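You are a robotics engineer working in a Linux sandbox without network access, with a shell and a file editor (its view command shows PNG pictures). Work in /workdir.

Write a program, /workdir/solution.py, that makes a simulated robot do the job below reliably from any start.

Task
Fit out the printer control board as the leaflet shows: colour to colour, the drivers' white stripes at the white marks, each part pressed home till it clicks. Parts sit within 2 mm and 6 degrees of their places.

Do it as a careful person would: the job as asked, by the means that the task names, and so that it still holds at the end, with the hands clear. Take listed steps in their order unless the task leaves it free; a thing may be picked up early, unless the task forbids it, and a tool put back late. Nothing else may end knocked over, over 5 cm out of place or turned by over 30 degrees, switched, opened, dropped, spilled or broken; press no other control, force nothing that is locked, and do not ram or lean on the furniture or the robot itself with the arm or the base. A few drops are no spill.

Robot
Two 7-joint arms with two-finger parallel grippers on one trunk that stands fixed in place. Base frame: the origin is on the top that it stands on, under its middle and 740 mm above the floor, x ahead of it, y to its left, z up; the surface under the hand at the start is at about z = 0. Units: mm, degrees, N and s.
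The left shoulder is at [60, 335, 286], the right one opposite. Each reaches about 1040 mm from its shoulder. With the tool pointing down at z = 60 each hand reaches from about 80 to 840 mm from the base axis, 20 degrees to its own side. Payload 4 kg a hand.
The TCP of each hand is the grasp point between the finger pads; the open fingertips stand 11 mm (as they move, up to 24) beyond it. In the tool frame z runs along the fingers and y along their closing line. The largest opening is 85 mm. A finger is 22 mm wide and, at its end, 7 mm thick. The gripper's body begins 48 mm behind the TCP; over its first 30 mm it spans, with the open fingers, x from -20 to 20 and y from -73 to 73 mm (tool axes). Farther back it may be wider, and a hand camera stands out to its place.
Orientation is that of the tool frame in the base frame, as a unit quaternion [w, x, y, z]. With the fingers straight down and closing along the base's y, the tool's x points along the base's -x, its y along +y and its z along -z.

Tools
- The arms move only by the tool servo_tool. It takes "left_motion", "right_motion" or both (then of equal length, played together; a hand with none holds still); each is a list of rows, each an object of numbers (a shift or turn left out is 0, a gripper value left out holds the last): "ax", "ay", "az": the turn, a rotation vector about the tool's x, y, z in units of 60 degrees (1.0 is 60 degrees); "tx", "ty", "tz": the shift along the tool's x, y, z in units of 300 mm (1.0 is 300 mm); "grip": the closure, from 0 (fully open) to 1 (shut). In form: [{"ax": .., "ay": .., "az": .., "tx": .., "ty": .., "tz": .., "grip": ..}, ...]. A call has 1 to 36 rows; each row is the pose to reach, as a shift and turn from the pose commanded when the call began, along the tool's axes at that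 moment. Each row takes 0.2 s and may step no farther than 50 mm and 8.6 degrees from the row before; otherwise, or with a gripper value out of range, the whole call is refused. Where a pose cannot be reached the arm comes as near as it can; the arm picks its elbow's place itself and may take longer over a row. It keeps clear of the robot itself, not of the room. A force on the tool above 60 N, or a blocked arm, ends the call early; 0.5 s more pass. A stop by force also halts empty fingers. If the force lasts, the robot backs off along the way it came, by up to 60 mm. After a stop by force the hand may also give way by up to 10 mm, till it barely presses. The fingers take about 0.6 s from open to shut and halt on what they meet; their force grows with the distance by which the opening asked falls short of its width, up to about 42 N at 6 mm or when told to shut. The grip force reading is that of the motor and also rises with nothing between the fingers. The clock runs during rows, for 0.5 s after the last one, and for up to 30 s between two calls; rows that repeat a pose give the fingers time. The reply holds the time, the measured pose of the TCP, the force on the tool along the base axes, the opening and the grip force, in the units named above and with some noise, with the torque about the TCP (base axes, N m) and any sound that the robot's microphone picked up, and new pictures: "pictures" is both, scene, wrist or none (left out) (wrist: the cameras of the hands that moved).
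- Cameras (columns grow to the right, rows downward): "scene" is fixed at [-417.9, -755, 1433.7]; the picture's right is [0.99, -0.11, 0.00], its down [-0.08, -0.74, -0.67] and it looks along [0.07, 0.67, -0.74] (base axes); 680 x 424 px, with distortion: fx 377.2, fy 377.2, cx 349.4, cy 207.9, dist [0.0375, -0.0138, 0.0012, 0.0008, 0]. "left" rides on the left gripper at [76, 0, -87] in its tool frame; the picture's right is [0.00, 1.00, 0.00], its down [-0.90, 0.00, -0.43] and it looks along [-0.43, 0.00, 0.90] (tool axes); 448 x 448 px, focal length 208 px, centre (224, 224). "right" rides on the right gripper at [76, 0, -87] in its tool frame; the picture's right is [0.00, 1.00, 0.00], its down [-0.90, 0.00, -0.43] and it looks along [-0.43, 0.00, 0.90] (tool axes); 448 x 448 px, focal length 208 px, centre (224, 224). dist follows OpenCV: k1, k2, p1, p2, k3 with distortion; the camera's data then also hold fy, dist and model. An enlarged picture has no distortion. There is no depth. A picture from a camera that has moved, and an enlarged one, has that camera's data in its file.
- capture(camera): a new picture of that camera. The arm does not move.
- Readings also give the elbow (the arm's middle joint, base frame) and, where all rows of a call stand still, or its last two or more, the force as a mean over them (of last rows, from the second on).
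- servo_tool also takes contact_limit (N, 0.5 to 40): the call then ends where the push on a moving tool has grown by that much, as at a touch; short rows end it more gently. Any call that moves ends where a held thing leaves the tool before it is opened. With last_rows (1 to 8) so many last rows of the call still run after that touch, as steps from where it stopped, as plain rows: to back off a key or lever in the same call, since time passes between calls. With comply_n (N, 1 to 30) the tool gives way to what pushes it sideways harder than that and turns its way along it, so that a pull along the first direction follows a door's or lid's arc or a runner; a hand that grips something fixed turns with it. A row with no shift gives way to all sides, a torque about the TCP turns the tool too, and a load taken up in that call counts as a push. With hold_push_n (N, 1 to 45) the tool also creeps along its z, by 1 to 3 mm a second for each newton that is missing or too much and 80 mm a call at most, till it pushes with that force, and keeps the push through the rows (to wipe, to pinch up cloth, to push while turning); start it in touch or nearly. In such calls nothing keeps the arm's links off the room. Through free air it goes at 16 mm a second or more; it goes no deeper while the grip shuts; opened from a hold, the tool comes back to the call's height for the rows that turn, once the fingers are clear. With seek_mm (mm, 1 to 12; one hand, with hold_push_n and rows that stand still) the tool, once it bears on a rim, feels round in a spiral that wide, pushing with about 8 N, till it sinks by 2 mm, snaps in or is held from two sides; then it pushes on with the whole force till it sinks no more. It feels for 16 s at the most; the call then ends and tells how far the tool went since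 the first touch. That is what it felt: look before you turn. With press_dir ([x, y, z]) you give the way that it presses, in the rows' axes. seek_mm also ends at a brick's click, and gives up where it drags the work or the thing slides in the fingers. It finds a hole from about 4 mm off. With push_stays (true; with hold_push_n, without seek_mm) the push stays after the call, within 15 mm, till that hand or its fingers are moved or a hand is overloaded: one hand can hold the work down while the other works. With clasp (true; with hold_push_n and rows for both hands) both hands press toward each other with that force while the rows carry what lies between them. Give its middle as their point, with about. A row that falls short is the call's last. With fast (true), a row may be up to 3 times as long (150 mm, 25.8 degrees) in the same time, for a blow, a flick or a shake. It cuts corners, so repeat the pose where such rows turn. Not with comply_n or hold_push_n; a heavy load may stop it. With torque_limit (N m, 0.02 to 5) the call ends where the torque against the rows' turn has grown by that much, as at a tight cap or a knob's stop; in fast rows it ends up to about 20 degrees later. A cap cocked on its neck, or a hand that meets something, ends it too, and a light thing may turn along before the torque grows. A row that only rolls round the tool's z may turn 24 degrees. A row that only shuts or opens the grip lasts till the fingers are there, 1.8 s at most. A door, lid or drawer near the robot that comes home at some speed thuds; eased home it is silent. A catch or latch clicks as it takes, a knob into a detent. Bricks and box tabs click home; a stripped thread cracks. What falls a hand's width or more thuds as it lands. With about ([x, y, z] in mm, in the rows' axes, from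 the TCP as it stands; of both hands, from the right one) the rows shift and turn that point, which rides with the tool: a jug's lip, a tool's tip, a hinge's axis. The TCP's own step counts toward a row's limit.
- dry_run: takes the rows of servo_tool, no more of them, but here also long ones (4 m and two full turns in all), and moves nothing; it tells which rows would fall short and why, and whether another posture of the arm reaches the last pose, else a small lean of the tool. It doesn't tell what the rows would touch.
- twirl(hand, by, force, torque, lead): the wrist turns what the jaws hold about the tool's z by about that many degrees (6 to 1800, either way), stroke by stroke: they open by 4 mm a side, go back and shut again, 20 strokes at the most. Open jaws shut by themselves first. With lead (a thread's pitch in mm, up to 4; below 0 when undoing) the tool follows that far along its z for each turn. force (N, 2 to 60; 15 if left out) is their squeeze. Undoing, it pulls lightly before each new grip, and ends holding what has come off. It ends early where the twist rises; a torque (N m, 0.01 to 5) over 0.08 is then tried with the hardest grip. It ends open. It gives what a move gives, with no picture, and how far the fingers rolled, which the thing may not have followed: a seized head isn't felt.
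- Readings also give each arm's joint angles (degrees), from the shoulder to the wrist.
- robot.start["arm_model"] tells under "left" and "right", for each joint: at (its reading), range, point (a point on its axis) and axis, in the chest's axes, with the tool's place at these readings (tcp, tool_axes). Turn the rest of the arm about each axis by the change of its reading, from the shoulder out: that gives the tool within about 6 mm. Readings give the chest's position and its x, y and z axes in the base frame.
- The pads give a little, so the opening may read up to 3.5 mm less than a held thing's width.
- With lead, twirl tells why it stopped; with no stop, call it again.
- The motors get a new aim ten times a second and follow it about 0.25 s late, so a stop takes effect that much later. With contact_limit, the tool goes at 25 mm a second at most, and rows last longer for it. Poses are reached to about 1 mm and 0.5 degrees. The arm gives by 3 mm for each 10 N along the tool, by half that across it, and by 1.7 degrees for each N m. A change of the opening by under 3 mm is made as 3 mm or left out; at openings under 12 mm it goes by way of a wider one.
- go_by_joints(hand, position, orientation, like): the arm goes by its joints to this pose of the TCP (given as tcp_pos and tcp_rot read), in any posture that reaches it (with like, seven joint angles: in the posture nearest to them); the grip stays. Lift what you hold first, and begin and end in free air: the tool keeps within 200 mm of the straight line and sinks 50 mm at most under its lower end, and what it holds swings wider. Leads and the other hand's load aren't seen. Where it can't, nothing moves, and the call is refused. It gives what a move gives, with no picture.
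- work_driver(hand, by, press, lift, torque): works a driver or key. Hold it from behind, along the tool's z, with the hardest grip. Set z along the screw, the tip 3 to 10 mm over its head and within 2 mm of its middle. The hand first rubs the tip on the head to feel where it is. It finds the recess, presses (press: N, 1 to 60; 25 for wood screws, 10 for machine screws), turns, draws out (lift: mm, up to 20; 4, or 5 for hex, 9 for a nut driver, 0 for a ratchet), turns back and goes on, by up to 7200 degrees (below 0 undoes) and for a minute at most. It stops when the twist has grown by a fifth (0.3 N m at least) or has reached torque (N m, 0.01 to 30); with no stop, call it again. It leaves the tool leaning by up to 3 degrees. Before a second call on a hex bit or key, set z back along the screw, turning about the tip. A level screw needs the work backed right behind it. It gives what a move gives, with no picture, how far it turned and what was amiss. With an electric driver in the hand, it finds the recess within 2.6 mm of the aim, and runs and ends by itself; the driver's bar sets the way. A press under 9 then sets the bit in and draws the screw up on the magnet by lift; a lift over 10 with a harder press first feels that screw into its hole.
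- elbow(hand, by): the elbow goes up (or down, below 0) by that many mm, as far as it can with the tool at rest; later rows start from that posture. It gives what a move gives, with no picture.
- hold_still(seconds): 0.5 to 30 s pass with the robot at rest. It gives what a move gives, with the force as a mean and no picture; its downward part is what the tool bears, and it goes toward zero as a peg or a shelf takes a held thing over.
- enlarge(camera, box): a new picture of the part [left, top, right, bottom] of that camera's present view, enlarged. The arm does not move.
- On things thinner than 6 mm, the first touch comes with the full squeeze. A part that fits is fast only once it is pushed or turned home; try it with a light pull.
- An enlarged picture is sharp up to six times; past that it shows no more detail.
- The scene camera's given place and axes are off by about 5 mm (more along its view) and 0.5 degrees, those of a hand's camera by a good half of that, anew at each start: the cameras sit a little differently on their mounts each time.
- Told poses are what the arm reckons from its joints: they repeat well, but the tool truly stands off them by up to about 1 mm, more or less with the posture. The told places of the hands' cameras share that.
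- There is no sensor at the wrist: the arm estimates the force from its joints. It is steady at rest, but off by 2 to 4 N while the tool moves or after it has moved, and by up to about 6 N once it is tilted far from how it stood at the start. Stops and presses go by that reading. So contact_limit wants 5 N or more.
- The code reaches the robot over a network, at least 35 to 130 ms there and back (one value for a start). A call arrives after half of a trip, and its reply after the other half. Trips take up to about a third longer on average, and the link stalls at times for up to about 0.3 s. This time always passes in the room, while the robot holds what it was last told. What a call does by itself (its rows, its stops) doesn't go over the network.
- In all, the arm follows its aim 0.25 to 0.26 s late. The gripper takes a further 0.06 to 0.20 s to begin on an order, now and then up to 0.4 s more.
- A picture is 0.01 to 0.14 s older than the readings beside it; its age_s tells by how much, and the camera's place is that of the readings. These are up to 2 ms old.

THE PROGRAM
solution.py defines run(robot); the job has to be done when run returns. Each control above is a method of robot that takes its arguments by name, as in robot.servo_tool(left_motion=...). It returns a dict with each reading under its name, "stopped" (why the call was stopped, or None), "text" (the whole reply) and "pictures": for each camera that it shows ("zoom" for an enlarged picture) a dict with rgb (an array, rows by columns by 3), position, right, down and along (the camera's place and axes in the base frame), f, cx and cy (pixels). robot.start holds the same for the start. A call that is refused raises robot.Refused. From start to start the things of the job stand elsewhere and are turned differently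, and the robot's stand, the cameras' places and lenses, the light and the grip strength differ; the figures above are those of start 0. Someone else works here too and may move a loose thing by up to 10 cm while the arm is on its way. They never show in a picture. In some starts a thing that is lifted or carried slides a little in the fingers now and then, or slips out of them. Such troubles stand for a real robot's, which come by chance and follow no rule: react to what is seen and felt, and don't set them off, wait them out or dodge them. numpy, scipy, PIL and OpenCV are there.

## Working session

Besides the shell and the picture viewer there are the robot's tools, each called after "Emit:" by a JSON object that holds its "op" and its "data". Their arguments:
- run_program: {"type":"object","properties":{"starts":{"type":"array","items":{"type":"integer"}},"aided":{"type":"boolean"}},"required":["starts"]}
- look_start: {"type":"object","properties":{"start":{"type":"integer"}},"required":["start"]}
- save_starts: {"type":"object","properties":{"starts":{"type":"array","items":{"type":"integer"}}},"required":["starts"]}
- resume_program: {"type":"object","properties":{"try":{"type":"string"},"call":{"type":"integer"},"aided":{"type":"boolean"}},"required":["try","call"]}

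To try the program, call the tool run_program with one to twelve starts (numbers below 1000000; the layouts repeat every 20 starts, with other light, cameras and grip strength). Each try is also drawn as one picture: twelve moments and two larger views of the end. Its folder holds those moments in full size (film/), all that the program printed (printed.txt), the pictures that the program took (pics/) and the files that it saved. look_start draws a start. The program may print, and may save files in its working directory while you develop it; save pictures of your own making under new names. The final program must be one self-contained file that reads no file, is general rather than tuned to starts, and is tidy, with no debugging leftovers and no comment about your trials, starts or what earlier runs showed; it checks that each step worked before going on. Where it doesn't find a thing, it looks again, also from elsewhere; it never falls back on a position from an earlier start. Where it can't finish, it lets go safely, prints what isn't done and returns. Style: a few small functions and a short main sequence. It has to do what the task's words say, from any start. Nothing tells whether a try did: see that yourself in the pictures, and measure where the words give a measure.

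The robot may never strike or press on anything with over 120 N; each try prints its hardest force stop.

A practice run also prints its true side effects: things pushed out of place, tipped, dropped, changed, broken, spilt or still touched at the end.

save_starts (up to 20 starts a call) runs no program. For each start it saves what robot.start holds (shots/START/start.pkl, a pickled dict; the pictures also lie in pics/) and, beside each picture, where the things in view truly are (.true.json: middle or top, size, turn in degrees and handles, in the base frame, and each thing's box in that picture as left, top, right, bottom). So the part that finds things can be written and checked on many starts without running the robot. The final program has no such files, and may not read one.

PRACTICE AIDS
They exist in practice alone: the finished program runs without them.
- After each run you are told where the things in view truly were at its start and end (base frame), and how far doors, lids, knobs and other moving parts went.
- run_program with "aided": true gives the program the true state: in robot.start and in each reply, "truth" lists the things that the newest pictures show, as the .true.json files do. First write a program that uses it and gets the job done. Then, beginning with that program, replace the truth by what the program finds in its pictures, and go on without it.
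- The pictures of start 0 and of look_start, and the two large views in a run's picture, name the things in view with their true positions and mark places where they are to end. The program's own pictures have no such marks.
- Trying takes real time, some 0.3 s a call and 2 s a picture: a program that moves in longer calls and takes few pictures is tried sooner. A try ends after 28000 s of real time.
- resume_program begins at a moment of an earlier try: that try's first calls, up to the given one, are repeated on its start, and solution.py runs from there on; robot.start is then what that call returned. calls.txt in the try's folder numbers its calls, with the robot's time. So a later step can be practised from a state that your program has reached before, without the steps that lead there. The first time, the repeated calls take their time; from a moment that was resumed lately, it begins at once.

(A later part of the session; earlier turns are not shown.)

```bash
cd /workdir && cat src/a_geom.py src/b_shapes.py
```

```text
import itertools

import cv2
import numpy as np
from scipy.optimize import least_squares
from scipy.spatial.transform import Rotation


# ---------------------------------------------------------------- poses (4 x 4 matrices, mm and degrees)

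def pose(at=(0, 0, 0), turn=(0, 0, 0)):
    """A pose from a place and a rotation vector."""
    T = np.eye(4)
    T[:3, :3] = cv2.Rodrigues(np.radians(np.array(turn, float)))[0]
    T[:3, 3] = at
    return T


def turn_of(T):
    return Rotation.from_matrix(T[:3, :3]).as_rotvec(degrees=True)


def inv(T):
    out = np.eye(4)
    out[:3, :3] = T[:3, :3].T
    out[:3, 3] = -T[:3, :3].T @ T[:3, 3]
    return out


def apply(T, points):
    return np.asarray(points, float) @ T[:3, :3].T + T[:3, 3]


def shifted(T, by):
    return pose(by) @ T


def gap(A, B):
    """Distance and angle between two poses."""
    return np.linalg.norm(A[:3, 3] - B[:3, 3]), np.linalg.norm(turn_of(inv(A) @ B))


def wrap(angle):
    return (angle + 180) % 360 - 180


def unit(v):
    return v / np.maximum(np.linalg.norm(v, axis=-1, keepdims=True), 1e-9)


# ---------------------------------------------------------------- shapes of the things

UP = np.array([0, 0, 1.0])


class Shape:
    """A body as boxes, with points along the edges that a camera can see of it."""

    def __init__(self, spacing=0.8):
        self.spacing = spacing
        self.boxes = np.zeros((0, 2, 3))
        self.edges = np.zeros((0, 13))  # point, tangent, the two faces' normals, rounding
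        self.skins = []  # corners, normal (of a flat patch), whether it has the part's colour

    def line(self, a, b, n1, n2, radius=0.0):
        length = np.linalg.norm(b - a)
        count = int(np.clip(round(length / self.spacing) - 1, 1, 40))
        s = (np.arange(count)[:, None] + 1) / (count + 1)
        rest = np.r_[(b - a) / length, n1, n2, radius]
        self.edges = np.vstack([self.edges, np.c_[a + s * (b - a), np.tile(rest, (count, 1))]])

    def box(self, x, y, z, size, coloured=False, radius=0.0, edges="all"):
        """A box with its middle at x, y, from z upward; edges: 'all', 'upper', 'top' or None."""
        half = np.array(size, float) / 2
        mid = np.array([x, y, z + half[2]])
        self.boxes = np.concatenate([self.boxes, [[mid - half, mid + half]]])
        if coloured is not None:
            self.skins.append((corners(self.boxes[-1:]), None, coloured))
        E = np.eye(3)
        for (i, j, k), sj, sk in itertools.product(((0, 1, 2), (1, 2, 0), (2, 0, 1)), (-1, 1), (-1, 1)):
            n1, n2 = sj * E[j], sk * E[k]
            if edges and (n1 + n2)[2] >= {"all": -1, "upper": 0, "top": 1}[edges]:
                at = mid + (n1 + n2) * (half - radius)
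                self.line(at - E[i] * (half - radius), at + E[i] * (half - radius), n1, n2, radius)

    def patch(self, mid, size, normal=UP):
        """A rectangle of another colour on a face."""
        mid, normal = np.array(mid, float), np.array(normal, float)
        u, v = (np.eye(3)[i] * size[k] / 2 for k, i in enumerate(np.flatnonzero(normal == 0)))
        ring = [mid - u - v, mid + u - v, mid + u + v, mid - u + v]
        self.skins.append((np.array(ring), normal, False))
        for a, b in zip(ring, ring[1:] + ring[:1]):
            self.line(a, b, normal, normal)

    def circle(self, x, y, z, r):
        """A disc of another colour on a top face."""
        a = np.linspace(0, 2 * np.pi, int(2 * np.pi * r / self.spacing), endpoint=False)
        out, up = np.c_[np.cos(a), np.sin(a), 0 * a], np.tile(UP, (len(a), 1))
        self.skins.append((out * r + [x, y, z], UP, False))
        self.edges = np.vstack([self.edges, np.c_[out * r + [x, y, z], np.cross(up, out), up, up, 0 * a]])


def corners(boxes):
    return boxes[:, list(itertools.product((0, 1), repeat=3)), np.arange(3)].reshape(-1, 3)


def driver_shape():
    s = Shape()
    for x in (-6.35, 6.35):
        s.box(x, 0, 6, (2.54, 20.32, 2.5))
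        for i in range(8):
            s.box(x, (i - 3.5) * 2.54, 0, (0.8, 0.8, 6), coloured=None)
    s.box(0, 0, 8.5, (15.24, 20.32, 1.6), True, 0.1)
    s.patch((0, 8.45, 10.12), (14.6, 3))
    s.patch((0, -2, 10.12), (8.1, 8.1))
    return s


def heatsink_shape():
    s = Shape(1.0)
    s.box(0, 0, 0, (13, 13, 2), None)
    for x, y in itertools.product((-5.5, -1.83, 1.83, 5.5), repeat=2):
        s.box(x, y, 2, (2, 2, 10), None, edges="upper" if max(abs(x), abs(y)) > 5 else "top")
    s.skins.append((corners(np.array([[(-6.3, -6.3, 0), (6.3, 6.3, 11.5)]])), None, True))
    return s


def fuse_shape():
    s = Shape(0.6)
    for y in (-4.65, 4.65):
        s.box(0, y, 0, (0.8, 5.2, 6.5))
    s.box(0, 0, 6.5, (5, 19, 12.5), True, 0.5)
    return s


def block_shape(poles):
    s = Shape()
    s.box(0, 0, 0, (5.08 * poles, 7, 8.5), True, 0.6)
    s.box(0, 0, 8, (5.08 * poles, 13, 12), True, 0.4)
    for x in (np.arange(poles) - (poles - 1) / 2) * 5.08:
        s.circle(x, 0, 20.02, 1.7)
        s.patch((x, -6.52, 12.5), (3, 3.6), (0, -1, 0))
    return s


def radio_shape():
    s = Shape()
    s.box(0, 0, 0, (10, 3, 6.5), edges=None)
    s.box(0, 0, 6.5, (12, 6, 2.5), edges=None)
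    s.box(0, 0, 9, (18, 24, 1.6), True, 0.2)
    s.box(0, 0, 10.6, (15, 16, 3.2), False, 0.3, "upper")
    return s


def fan_shape():
    s = Shape(1.5)
    s.box(0, 0, 0, (88, 44, 12), True)
    for side in (-1, 1):
        s.patch((side * 22, 0, 12.02), (39, 39))
        s.box(side * 53, 0, 0, (18, 14, 5), True, edges="top")
        s.box(side * 70, 0, 0, (12.5, 12.5, 7.9), None, edges=None)
        s.circle(side * 70, 0, 8, 8.7)
        ring = s.skins.pop()[0]
        s.skins.append((np.vstack([ring, ring * [1, 1, 0]]), None, True))
        s.circle(side * 70, 0, 8.02, 3.9)
    return s


PCB, RIM = 14.6, 23.05
DRIVER_PLACES = {"red": -42, "green": -14, "blue": 14, "yellow": 42}
SOCKETS = [(colour, x + d, 28, (4.7, 22.9), (2.7, 20.9)) for colour, x in DRIVER_PLACES.items() for d in (-6.35, 6.35)] + [
    ("green", -64, -30, (25, 11.7), (22.5, 9.15)), ("orange", -28, -30, (19.9, 11.7), (17.4, 9.15)),
    ("red", 4, -30, (6.9, 20.7), (3.1, 16.9)), ("blue", 30, -30, (6.9, 20.7), (3.1, 16.9)),
    (None, 64, -30, (14.3, 7.3), (12.1, 5.1))]


def board_shape():
    s = Shape(2.0)
    s.box(0, 0, 0, (220, 150, 8), None, edges=None)
    s.box(0, 0, 8, (170, 110, PCB - 8), None, edges="top")
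    for colour, x, y, outer, mouth in SOCKETS:
        s.box(x, y, PCB, (*outer, RIM - PCB), colour, edges="upper")
        s.patch((x, y, RIM), mouth)
    for x in DRIVER_PLACES.values():
        s.patch((x, 43.5, PCB), (16.1, 3.1))
        s.box(x, 7, PCB, (5, 5, 6.3), None, edges=None)
        s.circle(x, 7, 21, 2.65)
    for side in (-1, 1):
        s.box(side * 70, 28, PCB, (13, 13, 25.8), None, edges=None)
        s.box(side * 70, 28, 40.6, (6.5, 6.5, 9.9), None, edges=None)
        s.circle(side * 70, 28, 40.55, 6.6)
        s.circle(side * 70, 28, 50.55, 2.5)
        s.circle(side * 80, 50, 16.5, 2.5)
        s.circle(side * 80, -50, 16.5, 2.5)
    s.box(-72, -4, PCB, (12, 12, 6.9), None, edges="upper")
    s.box(79, -4, PCB, (12, 9, 3.25), None, edges="top")
    s.box(0, -7, PCB, (14, 14, 1.3), None, edges="top")
    return s


def tray_shape(holders):
    """A wooden parts board with its black holders."""
    s = Shape(3.0)
    s.box(0, 0, 0, (170, 220, 8), edges="top")
    for x, y, size in holders:
        s.box(x, y, 8, size, edges="top")
    return s


BOARD = board_shape()
TRAYS = [tray_shape([(x, y, (8, 17, 7.5)) for x in (-40, 40) for y in (-75, -25)]),
         tray_shape([(60, -70, (7.5, 21, 8)), (30, -70, (7.5, 21, 8)), (-45, -75, (26, 13, 8)), (-45, -25, (21, 13, 8)),
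                     (40, -18, (17.7, 10.3, 8))])]
SIDES = [(0, 0, 0), (180, 0, 0), (90, 0, 0), (-90, 0, 0), (0, 90, 0), (0, -90, 0)]


class Part:
    """A part: its shape, its seat on the board, and where it is believed to be."""

    def __init__(self, colour, kind, shape, seat, travel, body, axes, turns, rests):
        self.name, self.colour, self.kind, self.shape = f"{colour} {kind}", colour, kind, shape
        self.seat = pose(seat)
        self.travel = travel  # from the mouth of its socket to home
        self.body = np.array([(-body[0] / 2, -body[1] / 2, body[2]), (body[0] / 2, body[1] / 2, body[3])])  # where it is gripped
        self.axes = axes  # along which the fingers may close on it, the better first
        self.turns = [pose(turn=(0, 0, a)) for a in range(0, 360, 360 // turns)]  # turns that leave it the same
        self.rests = [pose(turn=turn) for turn in rests]  # the ways it can lie
        points = corners(shape.boxes)
        self.middle = (points.min(0) + points.max(0)) / 2
        self.radius = np.linalg.norm(points - self.middle, axis=1).max()
        self.T, self.fitted = None, False

    def centre(self):
        return apply(self.T, self.middle)


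def leaflet_parts():
    """The parts in the order of the leaflet's steps."""
    drivers = [Part(c, "driver", driver_shape(), (x, 28, RIM - 6), 6, (15.24, 20.32, 6, 10.1), (1, 0), 1, SIDES)
               for c, x in DRIVER_PLACES.items()]
    heatsinks = [Part(c, "heatsink", heatsink_shape(), (x, 26, RIM + 4.1), 0, (13, 13, 0, 12), (1, 0), 4, SIDES[:3])
                 for c, x in DRIVER_PLACES.items()]
    fuses = [Part(c, "fuse", fuse_shape(), (x, -30, RIM - 6.5), 6.5, (5, 19, 6.5, 19), (1, 0), 2, SIDES[:3] + SIDES[4:5])
             for c, x in (("red", 4), ("blue", 30))]
    blocks = [Part(c, "terminal block", block_shape(poles), (x, -30, RIM - 8), 8, (5.08 * poles, 13, 8, 20), (0, 1), 1, SIDES)
              for c, x, poles in (("green", -64, 4), ("orange", -28, 3))]
    radio = Part("purple", "radio module", radio_shape(), (64, -30, RIM - 6.5), 6.5, (18, 24, 6.5, 10.6), (1, 0), 2,
                 SIDES[:2] + [(41, 0, 0), (0, 66, 0)])
    fan = Part("teal", "fan bridge", fan_shape(), (0, 28, 40.6), 10, (88, 44, 0, 12), (1,), 2, SIDES[:3])
    return drivers + heatsinks + fuses + blocks + [radio, fan]
```

```bash
cd /workdir && cat src/c_vision.py
```

```text
# ---------------------------------------------------------------- pictures

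# hue range and least saturation, once the table is made grey
COLOURS = {"red": (-18, 9, 0.25), "orange": (10, 27, 0.58), "wood": (22, 42, 0.25), "yellow": (41, 66, 0.35),
           "green": (100, 158, 0.25), "teal": (163, 195, 0.28), "blue": (200, 238, 0.25), "purple": (246, 300, 0.2)}


def table_white(rgb):
    """The colour of the grey table: the commonest pale colour in a wide picture."""
    pixels = cv2.blur(np.asarray(rgb, np.float32), (5, 5))[::3, ::3].reshape(-1, 3)
    pixels = pixels[(pixels.min(1) > 50) & (pixels.min(1) > 0.65 * pixels.max(1))]
    tint = pixels / pixels.mean(1, keepdims=True)
    white = np.median(tint, axis=0)
    for width in (0.08, 0.04, 0.03):
        white = np.average(tint, axis=0, weights=np.exp(-((tint - white) ** 2).sum(1) / width ** 2) + 1e-9)
    return white


def hidden(points, eye, boxes, slack=0.1):
    """Which points do the boxes hide from the eye (all in the boxes' frame)?"""
    ray = eye - points
    ray = np.where(np.abs(ray) < 1e-6, 1e-6, ray)[:, None]
    a, b = (boxes[:, 0] + slack - points[:, None]) / ray, (boxes[:, 1] - slack - points[:, None]) / ray
    near, far = np.minimum(a, b).max(2), np.maximum(a, b).min(2)
    return ((near < far) & (far > 0) & (near < 1)).any(1)


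class View:
    """A picture with its camera's pose T, and the bodies that stand in the way."""

    def __init__(self, picture, T, white, blockers=()):
        self.rgb, self.T, self.blockers = np.asarray(picture["rgb"]), T, list(blockers)
        self.white = white
        self.f, self.c = picture["f"], np.array([picture["cx"], picture["cy"]]) - 0.5
        self.soft = cv2.GaussianBlur(self.rgb.astype(np.float32), (0, 0), 0.8)
        self.hsv = cv2.cvtColor(self.soft / white.astype(np.float32), cv2.COLOR_RGB2HSV)

    def project(self, points):
        p = (points - self.T[:3, 3]) @ self.T[:3, :3]
        return self.c + self.f * p[..., :2] / np.maximum(p[..., 2:], 1)

    def ray(self, uv):
        return unit(np.insert((np.asarray(uv) - self.c) / self.f, 2, 1, axis=-1) @ self.T[:3, :3].T)

    def on_plane(self, uv, z):
        ray = self.ray(uv)
        return self.T[:3, 3] + ray * (z - self.T[2, 3]) / np.minimum(ray[..., 2:], -0.05)

    def pixel_size(self, point):
        return (point - self.T[:3, 3]) @ self.T[:3, 2] / self.f

    def inside(self, uv, margin=0):
        return ((uv >= margin) & (uv <= np.array(self.rgb.shape[1::-1]) - 1 - margin)).all(-1)

    def shows(self, points):
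        seen = self.inside(self.project(points), 4)
        for boxes, B in self.blockers:
            seen &= ~hidden(apply(inv(B), points), apply(inv(B), self.T[:3, 3]), boxes)
        return seen

    def mask(self, colour):
        """From 0 to 1, how surely each pixel has this colour."""
        low, high, saturation = COLOURS[colour]
        hue, sat, value = cv2.split(self.hsv)
        within = (high - low) / 2 - np.abs(wrap(hue - (low + high) / 2))
        return np.clip(np.minimum.reduce([within / 4, (sat - saturation) / 0.12, (sat * value - 9) / 6]) + 0.5, 0, 1)

    def from_above(self, image, centre, half, step, z):
        """The image laid on the level z: rows run along the base's x, columns along its y."""
        x, y = np.mgrid[-half:half:step, -half:half:step]
        return sample(image, self.project(np.stack([x + centre[0], y + centre[1], 0 * x + z], -1)), cv2.BORDER_CONSTANT)

    def outline(self, shape, T):
        """The edge points of a shape that show in this view: body points, pixels, normals in the picture."""
        eye = apply(inv(T), self.T[:3, 3])
        core, tangent, n1, n2, radius = np.split(shape.edges, [3, 6, 9, 12], axis=1)
        ray = unit(eye - core)
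        f1, f2 = (ray * n1).sum(1), (ray * n2).sum(1)
        side = unit(np.cross(ray, tangent))
        side *= np.sign((side * (n1 + n2)).sum(1))[:, None]
        points = core + radius * np.where((np.minimum(f1, f2) > 0)[:, None], unit(n1 + n2), side)
        keep = np.flatnonzero((np.maximum(f1, f2) > 0.05) & self.shows(apply(T, points)))
        keep = keep[~hidden((core + radius * (n1 + n2))[keep], eye, shape.boxes)]
        uv = self.project(apply(T, points[keep]))
        along = self.project(apply(T, points[keep] + 0.1 * tangent[keep])) - uv
        return points[keep], uv, unit(along)[:, ::-1] * [1, -1]

    def find_edges(self, uv, normal, reach):
        """For each edge point, how far along its normal the picture has an edge, and a weight."""
        if not len(uv):
            return np.zeros(0), np.zeros(0)
        s = np.arange(-2 * reach - 3, 2 * reach + 4) / 2
        line = uv[:, None] + s[:, None] * normal[:, None]
        along = normal[:, None, ::-1] * [1.2, -1.2]
        colour = sum(sample(self.soft, line + k * along) for k in (-1, 0, 1)) / 3
        step, s = np.linalg.norm(colour[:, 2:] - colour[:, :-2], axis=2), s[2:-2]
        peak = (step[:, 1:-1] >= step[:, :-2]) & (step[:, 1:-1] >= step[:, 2:])
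        k = np.argmax(peak * np.sqrt(step[:, 1:-1]) * np.exp(-0.5 * (s / reach) ** 2), axis=1)
        a, b, c = (step[np.arange(len(k)), k + d] for d in range(3))
        offset = s[k] + np.clip(0.25 * (a - c) / np.minimum(a - 2 * b + c, -1e-3), -0.25, 0.25)
        return offset, peak.any(1) * np.clip((b - 2) / 6, 0, 1)

    def paint(self, shape, T, origin=0, scale=1, size=None, colour=True):
        """Where a shape would show this colour."""
        canvas = np.zeros(size or self.rgb.shape[:2], np.uint8)
        eye = apply(inv(T), self.T[:3, 3])
        layers = [(np.abs(eye[2] - ring[:, 2].mean()) if normal is None else -1, i) for i, (ring, normal, _) in enumerate(shape.skins)
                  if normal is None or (eye - ring[0]) @ normal > 0]
        for _, i in sorted(layers, reverse=True):
            ring, _, paint = shape.skins[i]
            uv = np.round((self.project(apply(T, ring)) - origin) * scale * 16).astype(np.int32)
            cv2.fillConvexPoly(canvas, cv2.convexHull(uv), int(paint == colour), cv2.LINE_8, 4)
        return canvas


def sample(image, uv, border=cv2.BORDER_REPLICATE):
    uv = uv.astype(np.float32)
    return cv2.remap(image, uv[..., 0], uv[..., 1], cv2.INTER_LINEAR, borderMode=border)


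def nudged(T, x, pivot, axes=np.eye(3)):
    """The pose T, shifted by x[:3] and turned by x[3:] about the pivot, along the given axes."""
    return pose(pivot + axes @ x[:3], axes @ x[3:]) @ pose(-pivot) @ T


def fit(shape, T, views, spread, prior=None, axes=np.eye(3), reaches=(5, 3, 2, 2)):
    """Refine a pose by the shape's edges; spread tells how far it may lie from the prior (3 shifts, 3 turns)."""
    prior = T if prior is None else prior
    middle = shape.edges[:, :3].mean(0)
    pivot = apply(prior, middle)
    x = np.r_[axes.T @ (apply(T, middle) - pivot), axes.T @ turn_of(T @ inv(prior))]
    for reach in reaches:
        found = []
        for view in views:
            points, uv, normal = view.outline(shape, nudged(prior, x, pivot, axes))
            offset, weight = view.find_edges(uv, normal, reach)
            found.append((view, points, uv + offset[:, None] * normal, normal, weight))

        def misses(x):
            T = nudged(prior, x, pivot, axes)
            return np.concatenate([((view.project(apply(T, p)) - uv) * n).sum(1) for view, p, uv, n, _ in found])

        slope = np.stack([misses(x + 0.01 * e) - misses(x) for e in np.eye(6)], 1) / 0.01
        stiffness = np.diag(4 / np.square(spread, dtype=float))
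        for _ in range(4):
            miss = misses(x)
            weight = np.concatenate([f[4] for f in found]) / (1 + (miss / (0.3 * reach)) ** 2) ** 2
            x = x - np.linalg.solve(slope.T * weight @ slope + stiffness, slope.T @ (weight * miss) + stiffness @ x)
    return nudged(prior, x, pivot, axes)


def edge_match(shape, T, views):
    """The share of the shape's visible edge points that lie on edges of the pictures."""
    hits = []
    for view in views:
        offset, weight = view.find_edges(*view.outline(shape, T)[1:], 3)
        hits.append(weight * np.exp(-0.5 * (offset / 0.8) ** 2))
    hits = np.concatenate(hits)
    return hits.sum() / (len(hits) + 5)


def search(shape, T, view, span, turns=(0,), axis=UP, depths=(0,)):
    """The pose whose edges match best: within span mm across the view, among the turns about the axis and the depths."""
    pivot = apply(T, shape.edges[:, :3].mean(0))
    size = view.pixel_size(pivot)
    gx, gy = (cv2.Sobel(view.soft, -1, *d) / 4 for d in ((1, 0), (0, 1)))
    pad = int(span / size) + 2
    maps = [np.linalg.norm(gx * np.cos(a) + gy * np.sin(a), axis=2) for a in np.arange(12) * np.pi / 12]
    maps = np.array([cv2.GaussianBlur(np.pad(np.sqrt(np.minimum(m, 50)), pad + 1), (0, 0), 0.8) for m in maps])
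    du, dv = np.mgrid[-pad:pad + 1:1 + pad // 25, -pad:pad + 1:1 + pad // 25].reshape(2, -1)
    best = (0, T)
    for turn, depth in itertools.product(turns, depths):
        tried = nudged(T, np.r_[depth * unit(pivot - view.T[:3, 3]), axis * turn], pivot)
        _, uv, normal = view.outline(shape, tried)
        every = slice(None, None, 1 + len(uv) // 500)
        u, v = np.round(uv[every].T).astype(int) + pad + 1
        way = np.round(np.arctan2(normal[every, 1], normal[every, 0]) * 12 / np.pi).astype(int) % 12
        score = maps[way, v + dv[:, None], u + du[:, None]].sum(1) / (len(u) + 5)
        k = np.argmax(score)
        if score[k] > best[0]:
            best = (score[k], shifted(tried, view.T[:3, :2] @ [du[k], dv[k]] * size))
    return best[1]


def spot_board(view):
    """A rough pose of the control board from the pattern of its coloured sockets, and how well that matches."""
    centre, half, step = view.T[:2, 3], 500, 2.5
    maps = {colour: np.minimum(cv2.GaussianBlur(view.from_above(view.mask(colour), centre, half, step, RIM), (0, 0), 1.5), 0.4)
            for colour in ("red", "green", "blue", "yellow", "orange")}
    best = (0, None)
    for yaw in range(0, 360, 3):
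        total = 0
        for colour, x, y, _, mouth in SOCKETS[:-1]:
            for at in {(x, y - mouth[1] / 2), (x, y + mouth[1] / 2)}:
                dx, dy, _ = np.round(apply(pose(turn=(0, 0, yaw)), (*at, 0)) / step).astype(int)
                total = total + maps[colour][40 + dx:dx - 40, 40 + dy:dy - 40] / (0.4 * 24)
        i, j = np.unravel_index(np.argmax(total), total.shape)
        if total[i, j] > best[0]:
            best = (total[i, j], pose((*(centre - half + step * np.array([i + 40, j + 40])), 0), (0, 0, yaw)))
    return best
```

```bash
cd /workdir && cat src/d_arm.py
```

```text
# ---------------------------------------------------------------- arms

DOWN = pose(turn=(0, 180, 0))
MOUNT = pose((76.35, 0, -87), (0, -25.5, 0)) @ pose(turn=(0, 0, 90))
TABLE_CLEAR = 68


class Setback(Exception):
    """A step did not work; the caller looks again and retries."""


def tool_pose(at, yaw, lean=(0, 0, 0)):
    """The tool pointing down, leaned (about y: above 0 lifts the camera), then turned about the vertical."""
    return pose(at, (0, 0, yaw)) @ pose(turn=lean) @ DOWN


def yaw_and_lean(T):
    x, y, z, w = Rotation.from_matrix((T @ DOWN)[:3, :3]).as_quat()
    yaw = wrap(np.degrees(2 * np.arctan2(z, w)))
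    return yaw, turn_of(pose(turn=(0, 0, -yaw)) @ T @ DOWN)


def tip_length(width):
    """How far the fingertips stand beyond the TCP."""
    return np.interp(width, [0, 12, 17, 25, 34, 51, 68, 85], [24.1, 24.5, 24.4, 24, 23.2, 20.8, 16.8, 11])


def hand_boxes(width):
    """The hand as boxes in the tool frame; the first four are the fingers."""
    t, w = tip_length(width), width / 2
    boxes = []
    for s in (-1, 1):
        boxes += [[(-11, s * w, t - 38), (11, s * (w + 7), t)], [(-8, s * (w + 7), t - 44), (8, s * (w + 14), t - 6)]]
    for s in (-1, 1):
        boxes += [[(-16, s * w, t - 58), (16, s * (w + 28), t - 39)], [(-19, s * w / 2, t - 76), (19, s * (w + 42), t - 58)]]
    boxes += [[(-20, -73, -110), (20, 73, -48)], [(-55, -40, -150), (40, 40, -86)], [(40, -16, -130), (102, 16, -83)],
              [(40, -46, -185), (85, 46, -135)], [(-48, -48, -360), (48, 48, -150)]]
    return np.sort(np.array(boxes, float), axis=1)


def clearance(boxes, T, bodies, shifts=np.zeros((1, 3))):
    """For each shift of the boxes at pose T, their least gap (below 0: overlap) to the bodies, up to 10 mm."""
    least = np.full(len(shifts), 10.0)
    mid, half = boxes.mean(1), (boxes[:, 1] - boxes[:, 0]) / 2
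    for others, B in bodies:
        rel = inv(B) @ T
        A = rel[:3, :3].T
        crossed = (A[:, None, [1, 2, 0]] * np.eye(3)[:, [2, 0, 1]] - A[:, None, [2, 0, 1]] * np.eye(3)[:, [1, 2, 0]]).reshape(9, 3)
        axes = unit(np.vstack([np.eye(3), A, crossed[np.linalg.norm(crossed, axis=1) > 0.05]])).T
        apart = (apply(rel, mid) @ axes)[:, None] - others.mean(1) @ axes
        span = (half @ np.abs(A @ axes))[:, None] + (others[:, 1] - others[:, 0]) / 2 @ np.abs(axes)
        moves = shifts @ B[:3, :3] @ axes
        near = (np.abs(apart) - span - np.abs(moves).max(0)).max(2) < 10
        if near.any():
            least = np.minimum(least, (np.abs(apart[near] + moves[:, None]) - span[near]).max(2).min(1))
    return least


def between(stations, step, turn):
    """Poses along stations given as (x, y, z, yaw, lean vector), at most step and turn apart."""
    poses = []
    for a, b in zip(stations, stations[1:]):
        d = b - a
        count = int(np.ceil(max(np.linalg.norm(d[:3]) / step, np.linalg.norm(d[3:]) / turn, 1e-6)))
        poses += [tool_pose(s[:3], s[3], s[4:]) for s in a + d * np.arange(1, count + 1)[:, None] / count]
    return poses


def station(T):
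    yaw, lean = yaw_and_lean(T)
    return np.r_[T[:3, 3], yaw, lean]


class Arm:
    """One arm with its hand and camera."""

    def __init__(self, robot, side):
        self.robot, self.side = robot, side
        start = robot.start
        points = np.array(start["arm_model"][side]["point"]) + start["chest position"]
        self.shoulder = points[1]
        self.upper, self.fore = np.linalg.norm(points[3] - points[1]), np.linalg.norm(points[5] - points[3])
        self.hand = np.linalg.norm(np.array(start["arm_model"][side]["tcp"]) + start["chest position"] - points[5])
        self.mirror = 1 if start["arm_model"][side]["axis"][0][2] > 0 else -1
        self.columns = [(self.shoulder[:2], 190), (self.shoulder[:2] * [1, -1], 190), (np.array(start["chest position"][:2]), 130)]
        self.heard, self.sag = "", 0.0  # sag: how far the fingertips truly stand below their told height
        self.read(start)
        self.aim = self.home = self.tool
        self.mount = MOUNT
        self.lens = start["pictures"][side]
        self.white = table_white(self.lens["rgb"])
        self.load = np.zeros((0, 2, 3))

    def read(self, reply):
        w, x, y, z = reply[self.side + "_tcp_rot"]
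        self.tool = pose(reply[self.side + "_tcp_pos"], Rotation.from_quat([x, y, z, w]).as_rotvec(degrees=True))
        self.tool[2, 3] -= self.sag
        self.width = reply[self.side + "_grip_width"]
        self.force = np.array(reply[self.side + "_wrist_force"])
        self.joints = np.array(reply[self.side + "_joint angles"])
        self.elbow = np.array(reply[self.side + "_elbow"])
        self.reply = reply
        self.heard += str(reply.get("heard", "")) + " "

    def rows(self, poses):
        rows, last = [], np.zeros(3)
        for T in poses:
            step = inv(self.aim) @ T
            turn = turn_of(step)
            turn = min((turn, turn - 360 * unit(turn)), key=lambda option: np.linalg.norm(option - last))
            rows.append(dict(zip(("tx", "ty", "tz", "ax", "ay", "az"), map(float, np.r_[step[:3, 3] / 300, turn / 60]))))
            last = turn
        return rows

    def send(self, poses, opening=None, **options):
        rows = self.rows(poses)
        if opening is not None:
            rows = [dict(row, grip=float(np.clip(1 - opening / 85, 0, 1))) for row in rows]
        self.read(self.robot.servo_tool(**{self.side + "_motion": rows}, **options))
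        self.aim = self.tool if self.reply["stopped"] else poses[-1]

    def play(self, poses, opening=None, **options):
        """Run the tool through these poses in free air; True if nothing stopped it."""
        for i in range(0, len(poses), 20):
            length = gap(self.aim, poses[i:i + 20][-1])[0]
            self.send(poses[i:i + 20], opening, **options)
            distance, angle = gap(self.aim, self.tool)
            error = np.r_[(self.tool - self.aim)[:3, 3], turn_of(self.tool @ inv(self.aim))]
            self.aim = nudged(self.aim, error if distance > 1 or angle > 1 else error / 4, self.aim[:3, 3])
            if self.reply["stopped"] or distance > 3 + 0.012 * length or angle > 2:
                return False
        return True

    def move(self, T, step=40.0, settle=0, **options):
        """Go straight to a pose near by."""
        a, b = station(self.aim), station(T)
        b[3] = a[3] + wrap(b[3] - a[3])
        return self.play(between([a, b], step, 8) + [T] * settle, **options)

    def grip(self, opening):
        self.send([self.aim], opening)

    def boxes(self):
        return np.concatenate([hand_boxes(self.width), self.load])

    def strain(self, T):
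        """0 where the arm reaches this pose with ease, 1 and more where it cannot."""
        wrist = apply(T, (0, 0, -self.hand))
        d = np.linalg.norm(wrist - self.shoulder)
        ahead = unit(wrist - self.shoulder)
        along = (d * d + self.upper ** 2 - self.fore ** 2) / (2 * d)
        elbow = self.shoulder + along * ahead + np.sqrt(max(self.upper ** 2 - along ** 2, 0)) * unit([0, 0, 1] - ahead[2] * ahead)
        bend = np.degrees(np.arccos(np.clip(unit(wrist - elbow) @ T[:3, 2], -1, 1)))
        hand = apply(T, [(0, 0, 0), (0, 0, -150), (0, 0, -300), (60, 0, -110)])[:, :2]
        crowding = max(room - np.linalg.norm(hand - column, axis=1).min() for column, room in self.columns)
        return max(0, (300 - d) / 45, (d - 660) / 55, (bend - 90) / 22, crowding / 60)

    def winding(self, T):
        """The tool's yaw from the arm's own heading; the last joint allows about 0 to 360 degrees of it."""
        x, y, _ = apply(T, (0, 0, -self.hand)) - self.shoulder
        return (yaw_and_lean(T)[0] - np.degrees(np.arctan2(y, x))) % 360

    def shortfall(self, poses):
        """Why the arm could not run through these poses, or None."""
        return self.robot.dry_run(**{self.side + "_motion": self.rows(poses[:36])}).get(self.side + " hand would fall short")

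    def reaches(self, T):
        why = self.shortfall([T])
        return not why or "another posture of the arm reaches" in why

    def routes(self, T, bodies):
        """Ways to T that rise over the things on the table, cross and come down."""
        a, b = station(self.aim), station(T)
        points = corners(self.boxes())
        short = wrap(b[3] - a[3])
        for extra, upright, turn in itertools.product((0, 70, 150), (False, True), (short, short - np.sign(short) * 360)):
            b[3] = a[3] + turn
            a2, b2 = a.copy(), b.copy()
            for s, at in ((a2, self.aim), (b2, T)):
                s[2] = max(s[2], TABLE_CLEAR + extra - (points @ at[2, :3]).min())
            a3, b3 = (s * [1, 1, 1, 1, 0, 0, 0] for s in (a2, b2))
            cross = [a2, a3, b3, b2] if upright else [a2, b2]
            if all(clearance(self.boxes(), P, bodies)[0] > 8 for P in between(cross, 40, 15)):
                yield [a] + cross + [b.copy()]

    def travel(self, T, bodies, opening=None):
        """Go to T without touching the bodies."""
        for fresh in (False, True):
            for stations in itertools.islice(self.routes(T, bodies), 8):
                if not self.shortfall(between(stations, 150, 35)):
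                    if self.play(between(stations, 42, 8) + [T], opening=opening) and (gap(T, self.tool)[0] < 1 or self.move(T)):
                        return
                    raise Setback(f"the {self.side} arm was stopped on its way")
            if not fresh:
                self.change_posture(T)
        raise Setback(f"the {self.side} arm finds no way")

    def change_posture(self, T):
        """High over the table, take the plain elbow-up posture that suits the goal T."""
        self.move(shifted(self.aim, (0, 0, max(0, 230 - self.aim[2, 3]))))
        out = (T[:3, 3] - self.shoulder)[:2]
        at = np.r_[self.shoulder[:2] + unit(out) * np.clip(np.linalg.norm(out), 330, 480), 260]
        goal = tool_pose(at, yaw_and_lean(T)[0])
        like = [self.mirror * np.degrees(np.arctan2(out[1], out[0])), 20, 0, 95, 0, 65, self.mirror * (self.winding(T) - 180)]
        x, y, z, w = Rotation.from_matrix(goal[:3, :3]).as_quat()
        try:
            self.read(self.robot.go_by_joints(hand=self.side, position=at.tolist(), orientation=[float(v) for v in (w, x, y, z)],
                                              like=[float(np.clip(v, -170, 170)) for v in like]))
        except self.robot.Refused:
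            return
        self.aim = self.tool

    def viewpoint(self, target, distance, yaw, lean=0, above=10):
        """The tool pose that shows the target from that distance, so many degrees above the picture's middle."""
        T = tool_pose((0, 0, 0), yaw, (0, lean, 0))
        a = np.radians(above)
        return shifted(T, target - apply(T @ self.mount, distance * np.array([0, -np.sin(a), np.cos(a)])))

    def view(self, picture):
        """A view from the present pose; the picture's axes tell the tool's turn more finely than the readings."""
        axes = Rotation.from_matrix(np.array([picture[k] for k in ("right", "down", "along")]).T).as_matrix()
        self.tool = self.tool.copy()
        self.tool[:3, :3] = axes @ MOUNT[:3, :3].T
        return View(picture, self.tool @ self.mount, self.white, [(hand_boxes(self.width)[:9], self.tool)])

    def wide(self):
        return self.view(self.robot.capture(camera=self.side)["pictures"][self.side])

    def zoom(self, target, radius):
        """An enlarged picture of a ball around the target."""
        x, y, z = apply(inv(self.tool @ self.mount), target)
        size = np.array(np.shape(self.lens["rgb"])[1::-1])
        half = np.clip(self.lens["f"] * radius * np.linalg.norm([x, y, z]) / z ** 2, size[0] / 12, size.min() / 2.05)
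        u, v = np.clip(self.lens["f"] * np.array([x, y]) / z + [self.lens["cx"], self.lens["cy"]], half, size - half)
        box = [float(b) for b in (u - half, v - half, u + half, v + half)]
        return self.view(self.robot.enlarge(camera=self.side, box=box)["pictures"]["zoom"])
```

```bash
cd /workdir && cat src/e_grasp.py src/f_bench.py
```

```text
# ---------------------------------------------------------------- choosing a grasp

class Grasp:
    """How an arm holds a part (G: the tool in the part's frame) on its way to a goal pose."""

    def __init__(self, arm, part, R, axis, goal):
        self.arm, self.part, self.G, self.goal = arm, part, R, goal
        self.width = np.ptp(part.body[:, axis])
        self.axis, self.opening, self.touch = axis, self.width + 10, False
        tools = [T @ shifted(R, part.body.mean(0)) @ pose((0, 0, -20)) for T in (part.T, goal)]
        self.cost = sum(awkwardness(arm, T) for T in tools) + 0.4 * (axis != part.axes[0]) + 0.3 * camera_slant(tools[1]) ** 2

    def settle(self, bodies, goal_bodies):
        """Choose where the pads lie on the part, so that they hold much of it and touch nothing else."""
        low, high = self.part.body
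        face = np.stack(np.meshgrid(*(np.linspace(a, b, 1 if i == self.axis else 25)[None if i == self.axis else 1::2]
                                      for i, (a, b) in enumerate(zip(low, high)))), -1).reshape(-1, 3)
        face[:, self.axis] = 0
        x, _, z = ((face - self.part.body.mean(0)) @ self.G[:3, :3]).T
        tip, area = tip_length(self.width), np.prod(np.delete(high - low, self.axis))
        u, v = np.mgrid[-12:12.1:1, tip - z.min() - 16:tip - z.min():0.4].reshape(2, -1)
        held = area * (np.clip(11 - np.abs(x + u[:, None]), 0, 1) * np.clip(tip + 0.3 - z - v[:, None], 0, 1)).mean(1)
        spots = self.part.body.mean(0) - np.c_[u, 0 * u, v] @ self.G[:3, :3].T

        def gaps(T, margin, bodies):
            return clearance(hand_sweep(self.width, self.width + 2 * margin), T @ self.G, bodies, spots @ T[:3, :3].T)

        options = []
        at_goal = gaps(self.goal, 2.5, goal_bodies)
        for margin, price in ((5, 0), (2.5, 0.15)):
            at_start = gaps(self.part.T, margin, bodies)
            worth = np.sqrt(np.minimum(held / min(area, 120), 1)) - 0.012 * np.abs(u) - price
            worth += 0.04 * (np.minimum(at_start, 2.5) + np.minimum(at_goal, 2.5))
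            worth[(at_start < 0.4) | (at_goal < 0.4) | (held < min(11, area / 3))] = -np.inf
            k = np.argmax(worth)
            options.append((worth[k], k, margin, at_start[k]))
        worth, k, margin, spare = max(options)
        self.G, self.opening, self.touch = shifted(self.G, spots[k]), self.width + 2 * margin, spare < 1.5
        self.cost += 3 * (1.2 - worth)
        self.held = held[k]


def hand_sweep(width, opening):
    """The room that the hand takes between two openings, with a margin round all but the fingers."""
    a, b = hand_boxes(width), hand_boxes(opening)
    boxes = np.stack([np.minimum(a[:, 0], b[:, 0]), np.maximum(a[:, 1], b[:, 1])], 1)
    boxes[4:] += [[-3], [3]]
    return boxes


def camera_slant(T):
    """How far from straight down (in radians) the hand's camera looks at the fingertips."""
    return np.arccos(np.clip(-unit(T[:3, :3] @ ((0, 0, 22) - MOUNT[:3, 3]))[2], -1, 1))


def awkwardness(arm, T):
    lean, strain = np.degrees(np.arccos(np.clip(-T[2, 2], -1, 1))), arm.strain(T)
    if lean > 63 or strain > 1:
        return np.inf
    return (lean / 50) ** 2 + 1.5 * strain + 0.5 * max(0, abs(arm.winding(T) - 180) - 140) / 40


def grasp_options(arms, part, goals):
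    """All ways to face the part with the hand that suit both its place and a goal, the easiest first."""
    options = []
    for axis, angle, flip in itertools.product(part.axes, range(0, 360, 5), (0, 180)):
        R = pose(turn=np.eye(3)[axis] * angle) @ tool_pose((0, 0, 0), flip + 90 * (axis == 0))
        for goal in goals:
            if max((part.T @ R)[2, 2], (goal @ R)[2, 2]) < -0.45:
                options += [Grasp(arm, part, R, axis, goal) for arm in arms]
    return sorted((g for g in options if g.cost < np.inf), key=lambda g: g.cost)


def best_grasp(options, bodies, goal_bodies):
    best = None
    for grasp in options:
        if best and grasp.cost >= best.cost:
            break
        grasp.settle(bodies, goal_bodies)
        if grasp.cost < (best.cost if best else np.inf):
            best = grasp
    return best


# ---------------------------------------------------------------- what stands on the bench

TABLE = (np.array([[(-1500, -1500, -40), (1500, 1500, 0.0)]]), np.eye(4))
LEVEL = (0.05, 0.05)


class Bench:
    """The arms and all that is known of the things around them."""

    def __init__(self, robot):
        self.arms = [Arm(robot, "left"), Arm(robot, "right")]
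        self.parts = leaflet_parts()
        self.board = None
        self.trays, self.scenery = [], []

    def part_pose(self, part):
        return self.board @ part.seat if part.fitted else part.T

    def bodies(self, without=None):
        things = [(part.shape.boxes, self.part_pose(part)) for part in self.parts if part is not without]
        things += [(BOARD.boxes, self.board)] + [(shape.boxes, T) for shape, T in self.trays]
        return [TABLE] + self.scenery + [(boxes, T) for boxes, T in things if T is not None]

    def make_room(self, arm):
        """Park the other arm high up at its own side."""
        other = self.arms[arm is self.arms[0]]
        at = np.r_[other.shoulder[:2] + (200, 270 * np.sign(other.shoulder[1])), 350]
        if np.linalg.norm(at - other.tool[:3, 3]) > 20:
            yaws = range(0, 360, 15)
            other.travel(min((tool_pose(at, yaw) for yaw in yaws), key=lambda T: abs(other.winding(T) - other.winding(other.tool) / 2 - 90)),
                         self.bodies())

    def go(self, arm, T, opening=None, carrying=None):
        self.make_room(arm)
        arm.travel(T, self.bodies(carrying), opening)

    def go_look(self, arm, target, distance, leans, unlike=(), above=10):
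        """Take the camera to look at a target, from a side unlike that of the given tool poses."""
        def merit(T):
            return min([gap(T, other)[1] for other in unlike] + [110]) / 25 - awkwardness(arm, T) - gap(T, arm.tool)[1] / 300

        self.make_room(arm)
        poses = [arm.viewpoint(target, distance, yaw, lean, above) for yaw in range(0, 360, 15) for lean in leans]
        poses = (T for T in sorted(poses, key=merit, reverse=True)
                 if merit(T) > -np.inf and clearance(hand_boxes(85), T, self.bodies())[0] > 9)
        for T in itertools.islice(poses, 12):
            if arm.reaches(T):
                return self.go(arm, T, 85)
        raise Setback(f"the {arm.side} arm finds no place to look from")

    def nearer_arm(self, point):
        return min(self.arms, key=lambda arm: abs(np.linalg.norm((point - arm.shoulder)[:2]) - 380))

    def zoom(self, arm, target, radius, without=None):
        view = arm.zoom(target, radius)
        view.blockers += [body for body in self.bodies(without)[1:] if body[0] is not BOARD.boxes]
        return view


def level(T, z=0):
    """The pose set upright at the height z."""
    return pose((*T[:2, 3], z), (0, 0, yaw_and_lean(T @ DOWN)[0]))


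def hand_eye(sightings, board):
    """The camera's mount and the board's pose that agree best with the board as seen from several tool poses."""
    marks = np.array([(x, y, 20) for x in (-50, 50) for y in (-50, 50)])

    def solution(x):
        return MOUNT @ pose(x[:3], x[3:6]), board @ pose(x[6:9], x[9:])

    def misses(x):
        mount, B = solution(x)
        seen = [apply(tool @ mount @ T, marks) - apply(B, marks) for tool, T in sightings]
        return np.r_[np.ravel(seen) / 0.5, x[:3] / [3, 3, 8], x[3:6] / 0.4, x[8] / 0.1, x[9:11] / 0.1]

    o = least_squares(misses, np.zeros(12), loss="soft_l1")
    print('hand eye', o.x, np.abs(o.fun[:-9]).max() * .5)
    mount, board = solution(o.x)
    return mount, level(board)


def calibrate(bench, arm):
    """Find how the camera sits on the hand and how high the fingertips truly are; gives wide views taken on the way."""
    sightings, views = [], []
    for distance in (320, 320, 210, 210, 170, 240, 240, 240):
        centre = apply(bench.board, (0, 0, PCB))
        bench.go_look(arm, centre, distance, (-15, 0, 15), [tool for tool, _ in sightings[-3:]])
        view = arm.zoom(centre, 100)
        span, turns = (8, (0,)) if sightings else (20, np.arange(-6, 6.1, 1.5))
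        B = search(BOARD, bench.board, view, span, turns, depths=np.arange(-18, 19, 4.5))
        B = fit(BOARD, B, [view], (5, 5, 5, 2, 2, 2), reaches=(4, 3, 2, 2, 2))
        print('calib', arm.side, station(arm.tool), edge_match(BOARD, B, [view]), station(B @ DOWN))
        if distance > 200:
            views.append((arm.tool, arm.wide()))
        if edge_match(BOARD, B, [view]) > 0.5:
            sightings.append((arm.tool, inv(view.T) @ B))
            bench.board = level(B)
        if len(sightings) == 5:
            break
    arm.mount, bench.board = hand_eye(sightings, bench.board)
    sag = feel_rim(bench, arm)
    print('sag', sag)
    arm.sag, arm.aim, arm.tool = sag, shifted(arm.aim, -sag * UP), shifted(arm.tool, -sag * UP)
    arm.mount, bench.board = hand_eye([(shifted(tool, -sag * UP), T) for tool, T in sightings], bench.board)
    for tool, view in views:
        view.T = shifted(tool, -sag * UP) @ arm.mount
    return [view for _, view in views]


def feel_rim(bench, arm):
    """Touch the rim of the middle sockets with the shut fingers: how much higher than reckoned is it met?"""
    touch = min((bench.board @ tool_pose((0, 28, RIM + tip_length(0)), yaw) for yaw in (0, 180)), key=lambda T: awkwardness(arm, T))
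    bench.go(arm, shifted(touch, 4 * UP), 0)
    felt = not arm.move(shifted(touch, -6 * UP), step=1, contact_limit=6)
    sag = (arm.tool - touch)[2, 3]
    print(arm.force, felt, sag)
    arm.move(shifted(touch, 40 * UP))
    return sag if felt and abs(sag) < 2.5 else 0.0
```

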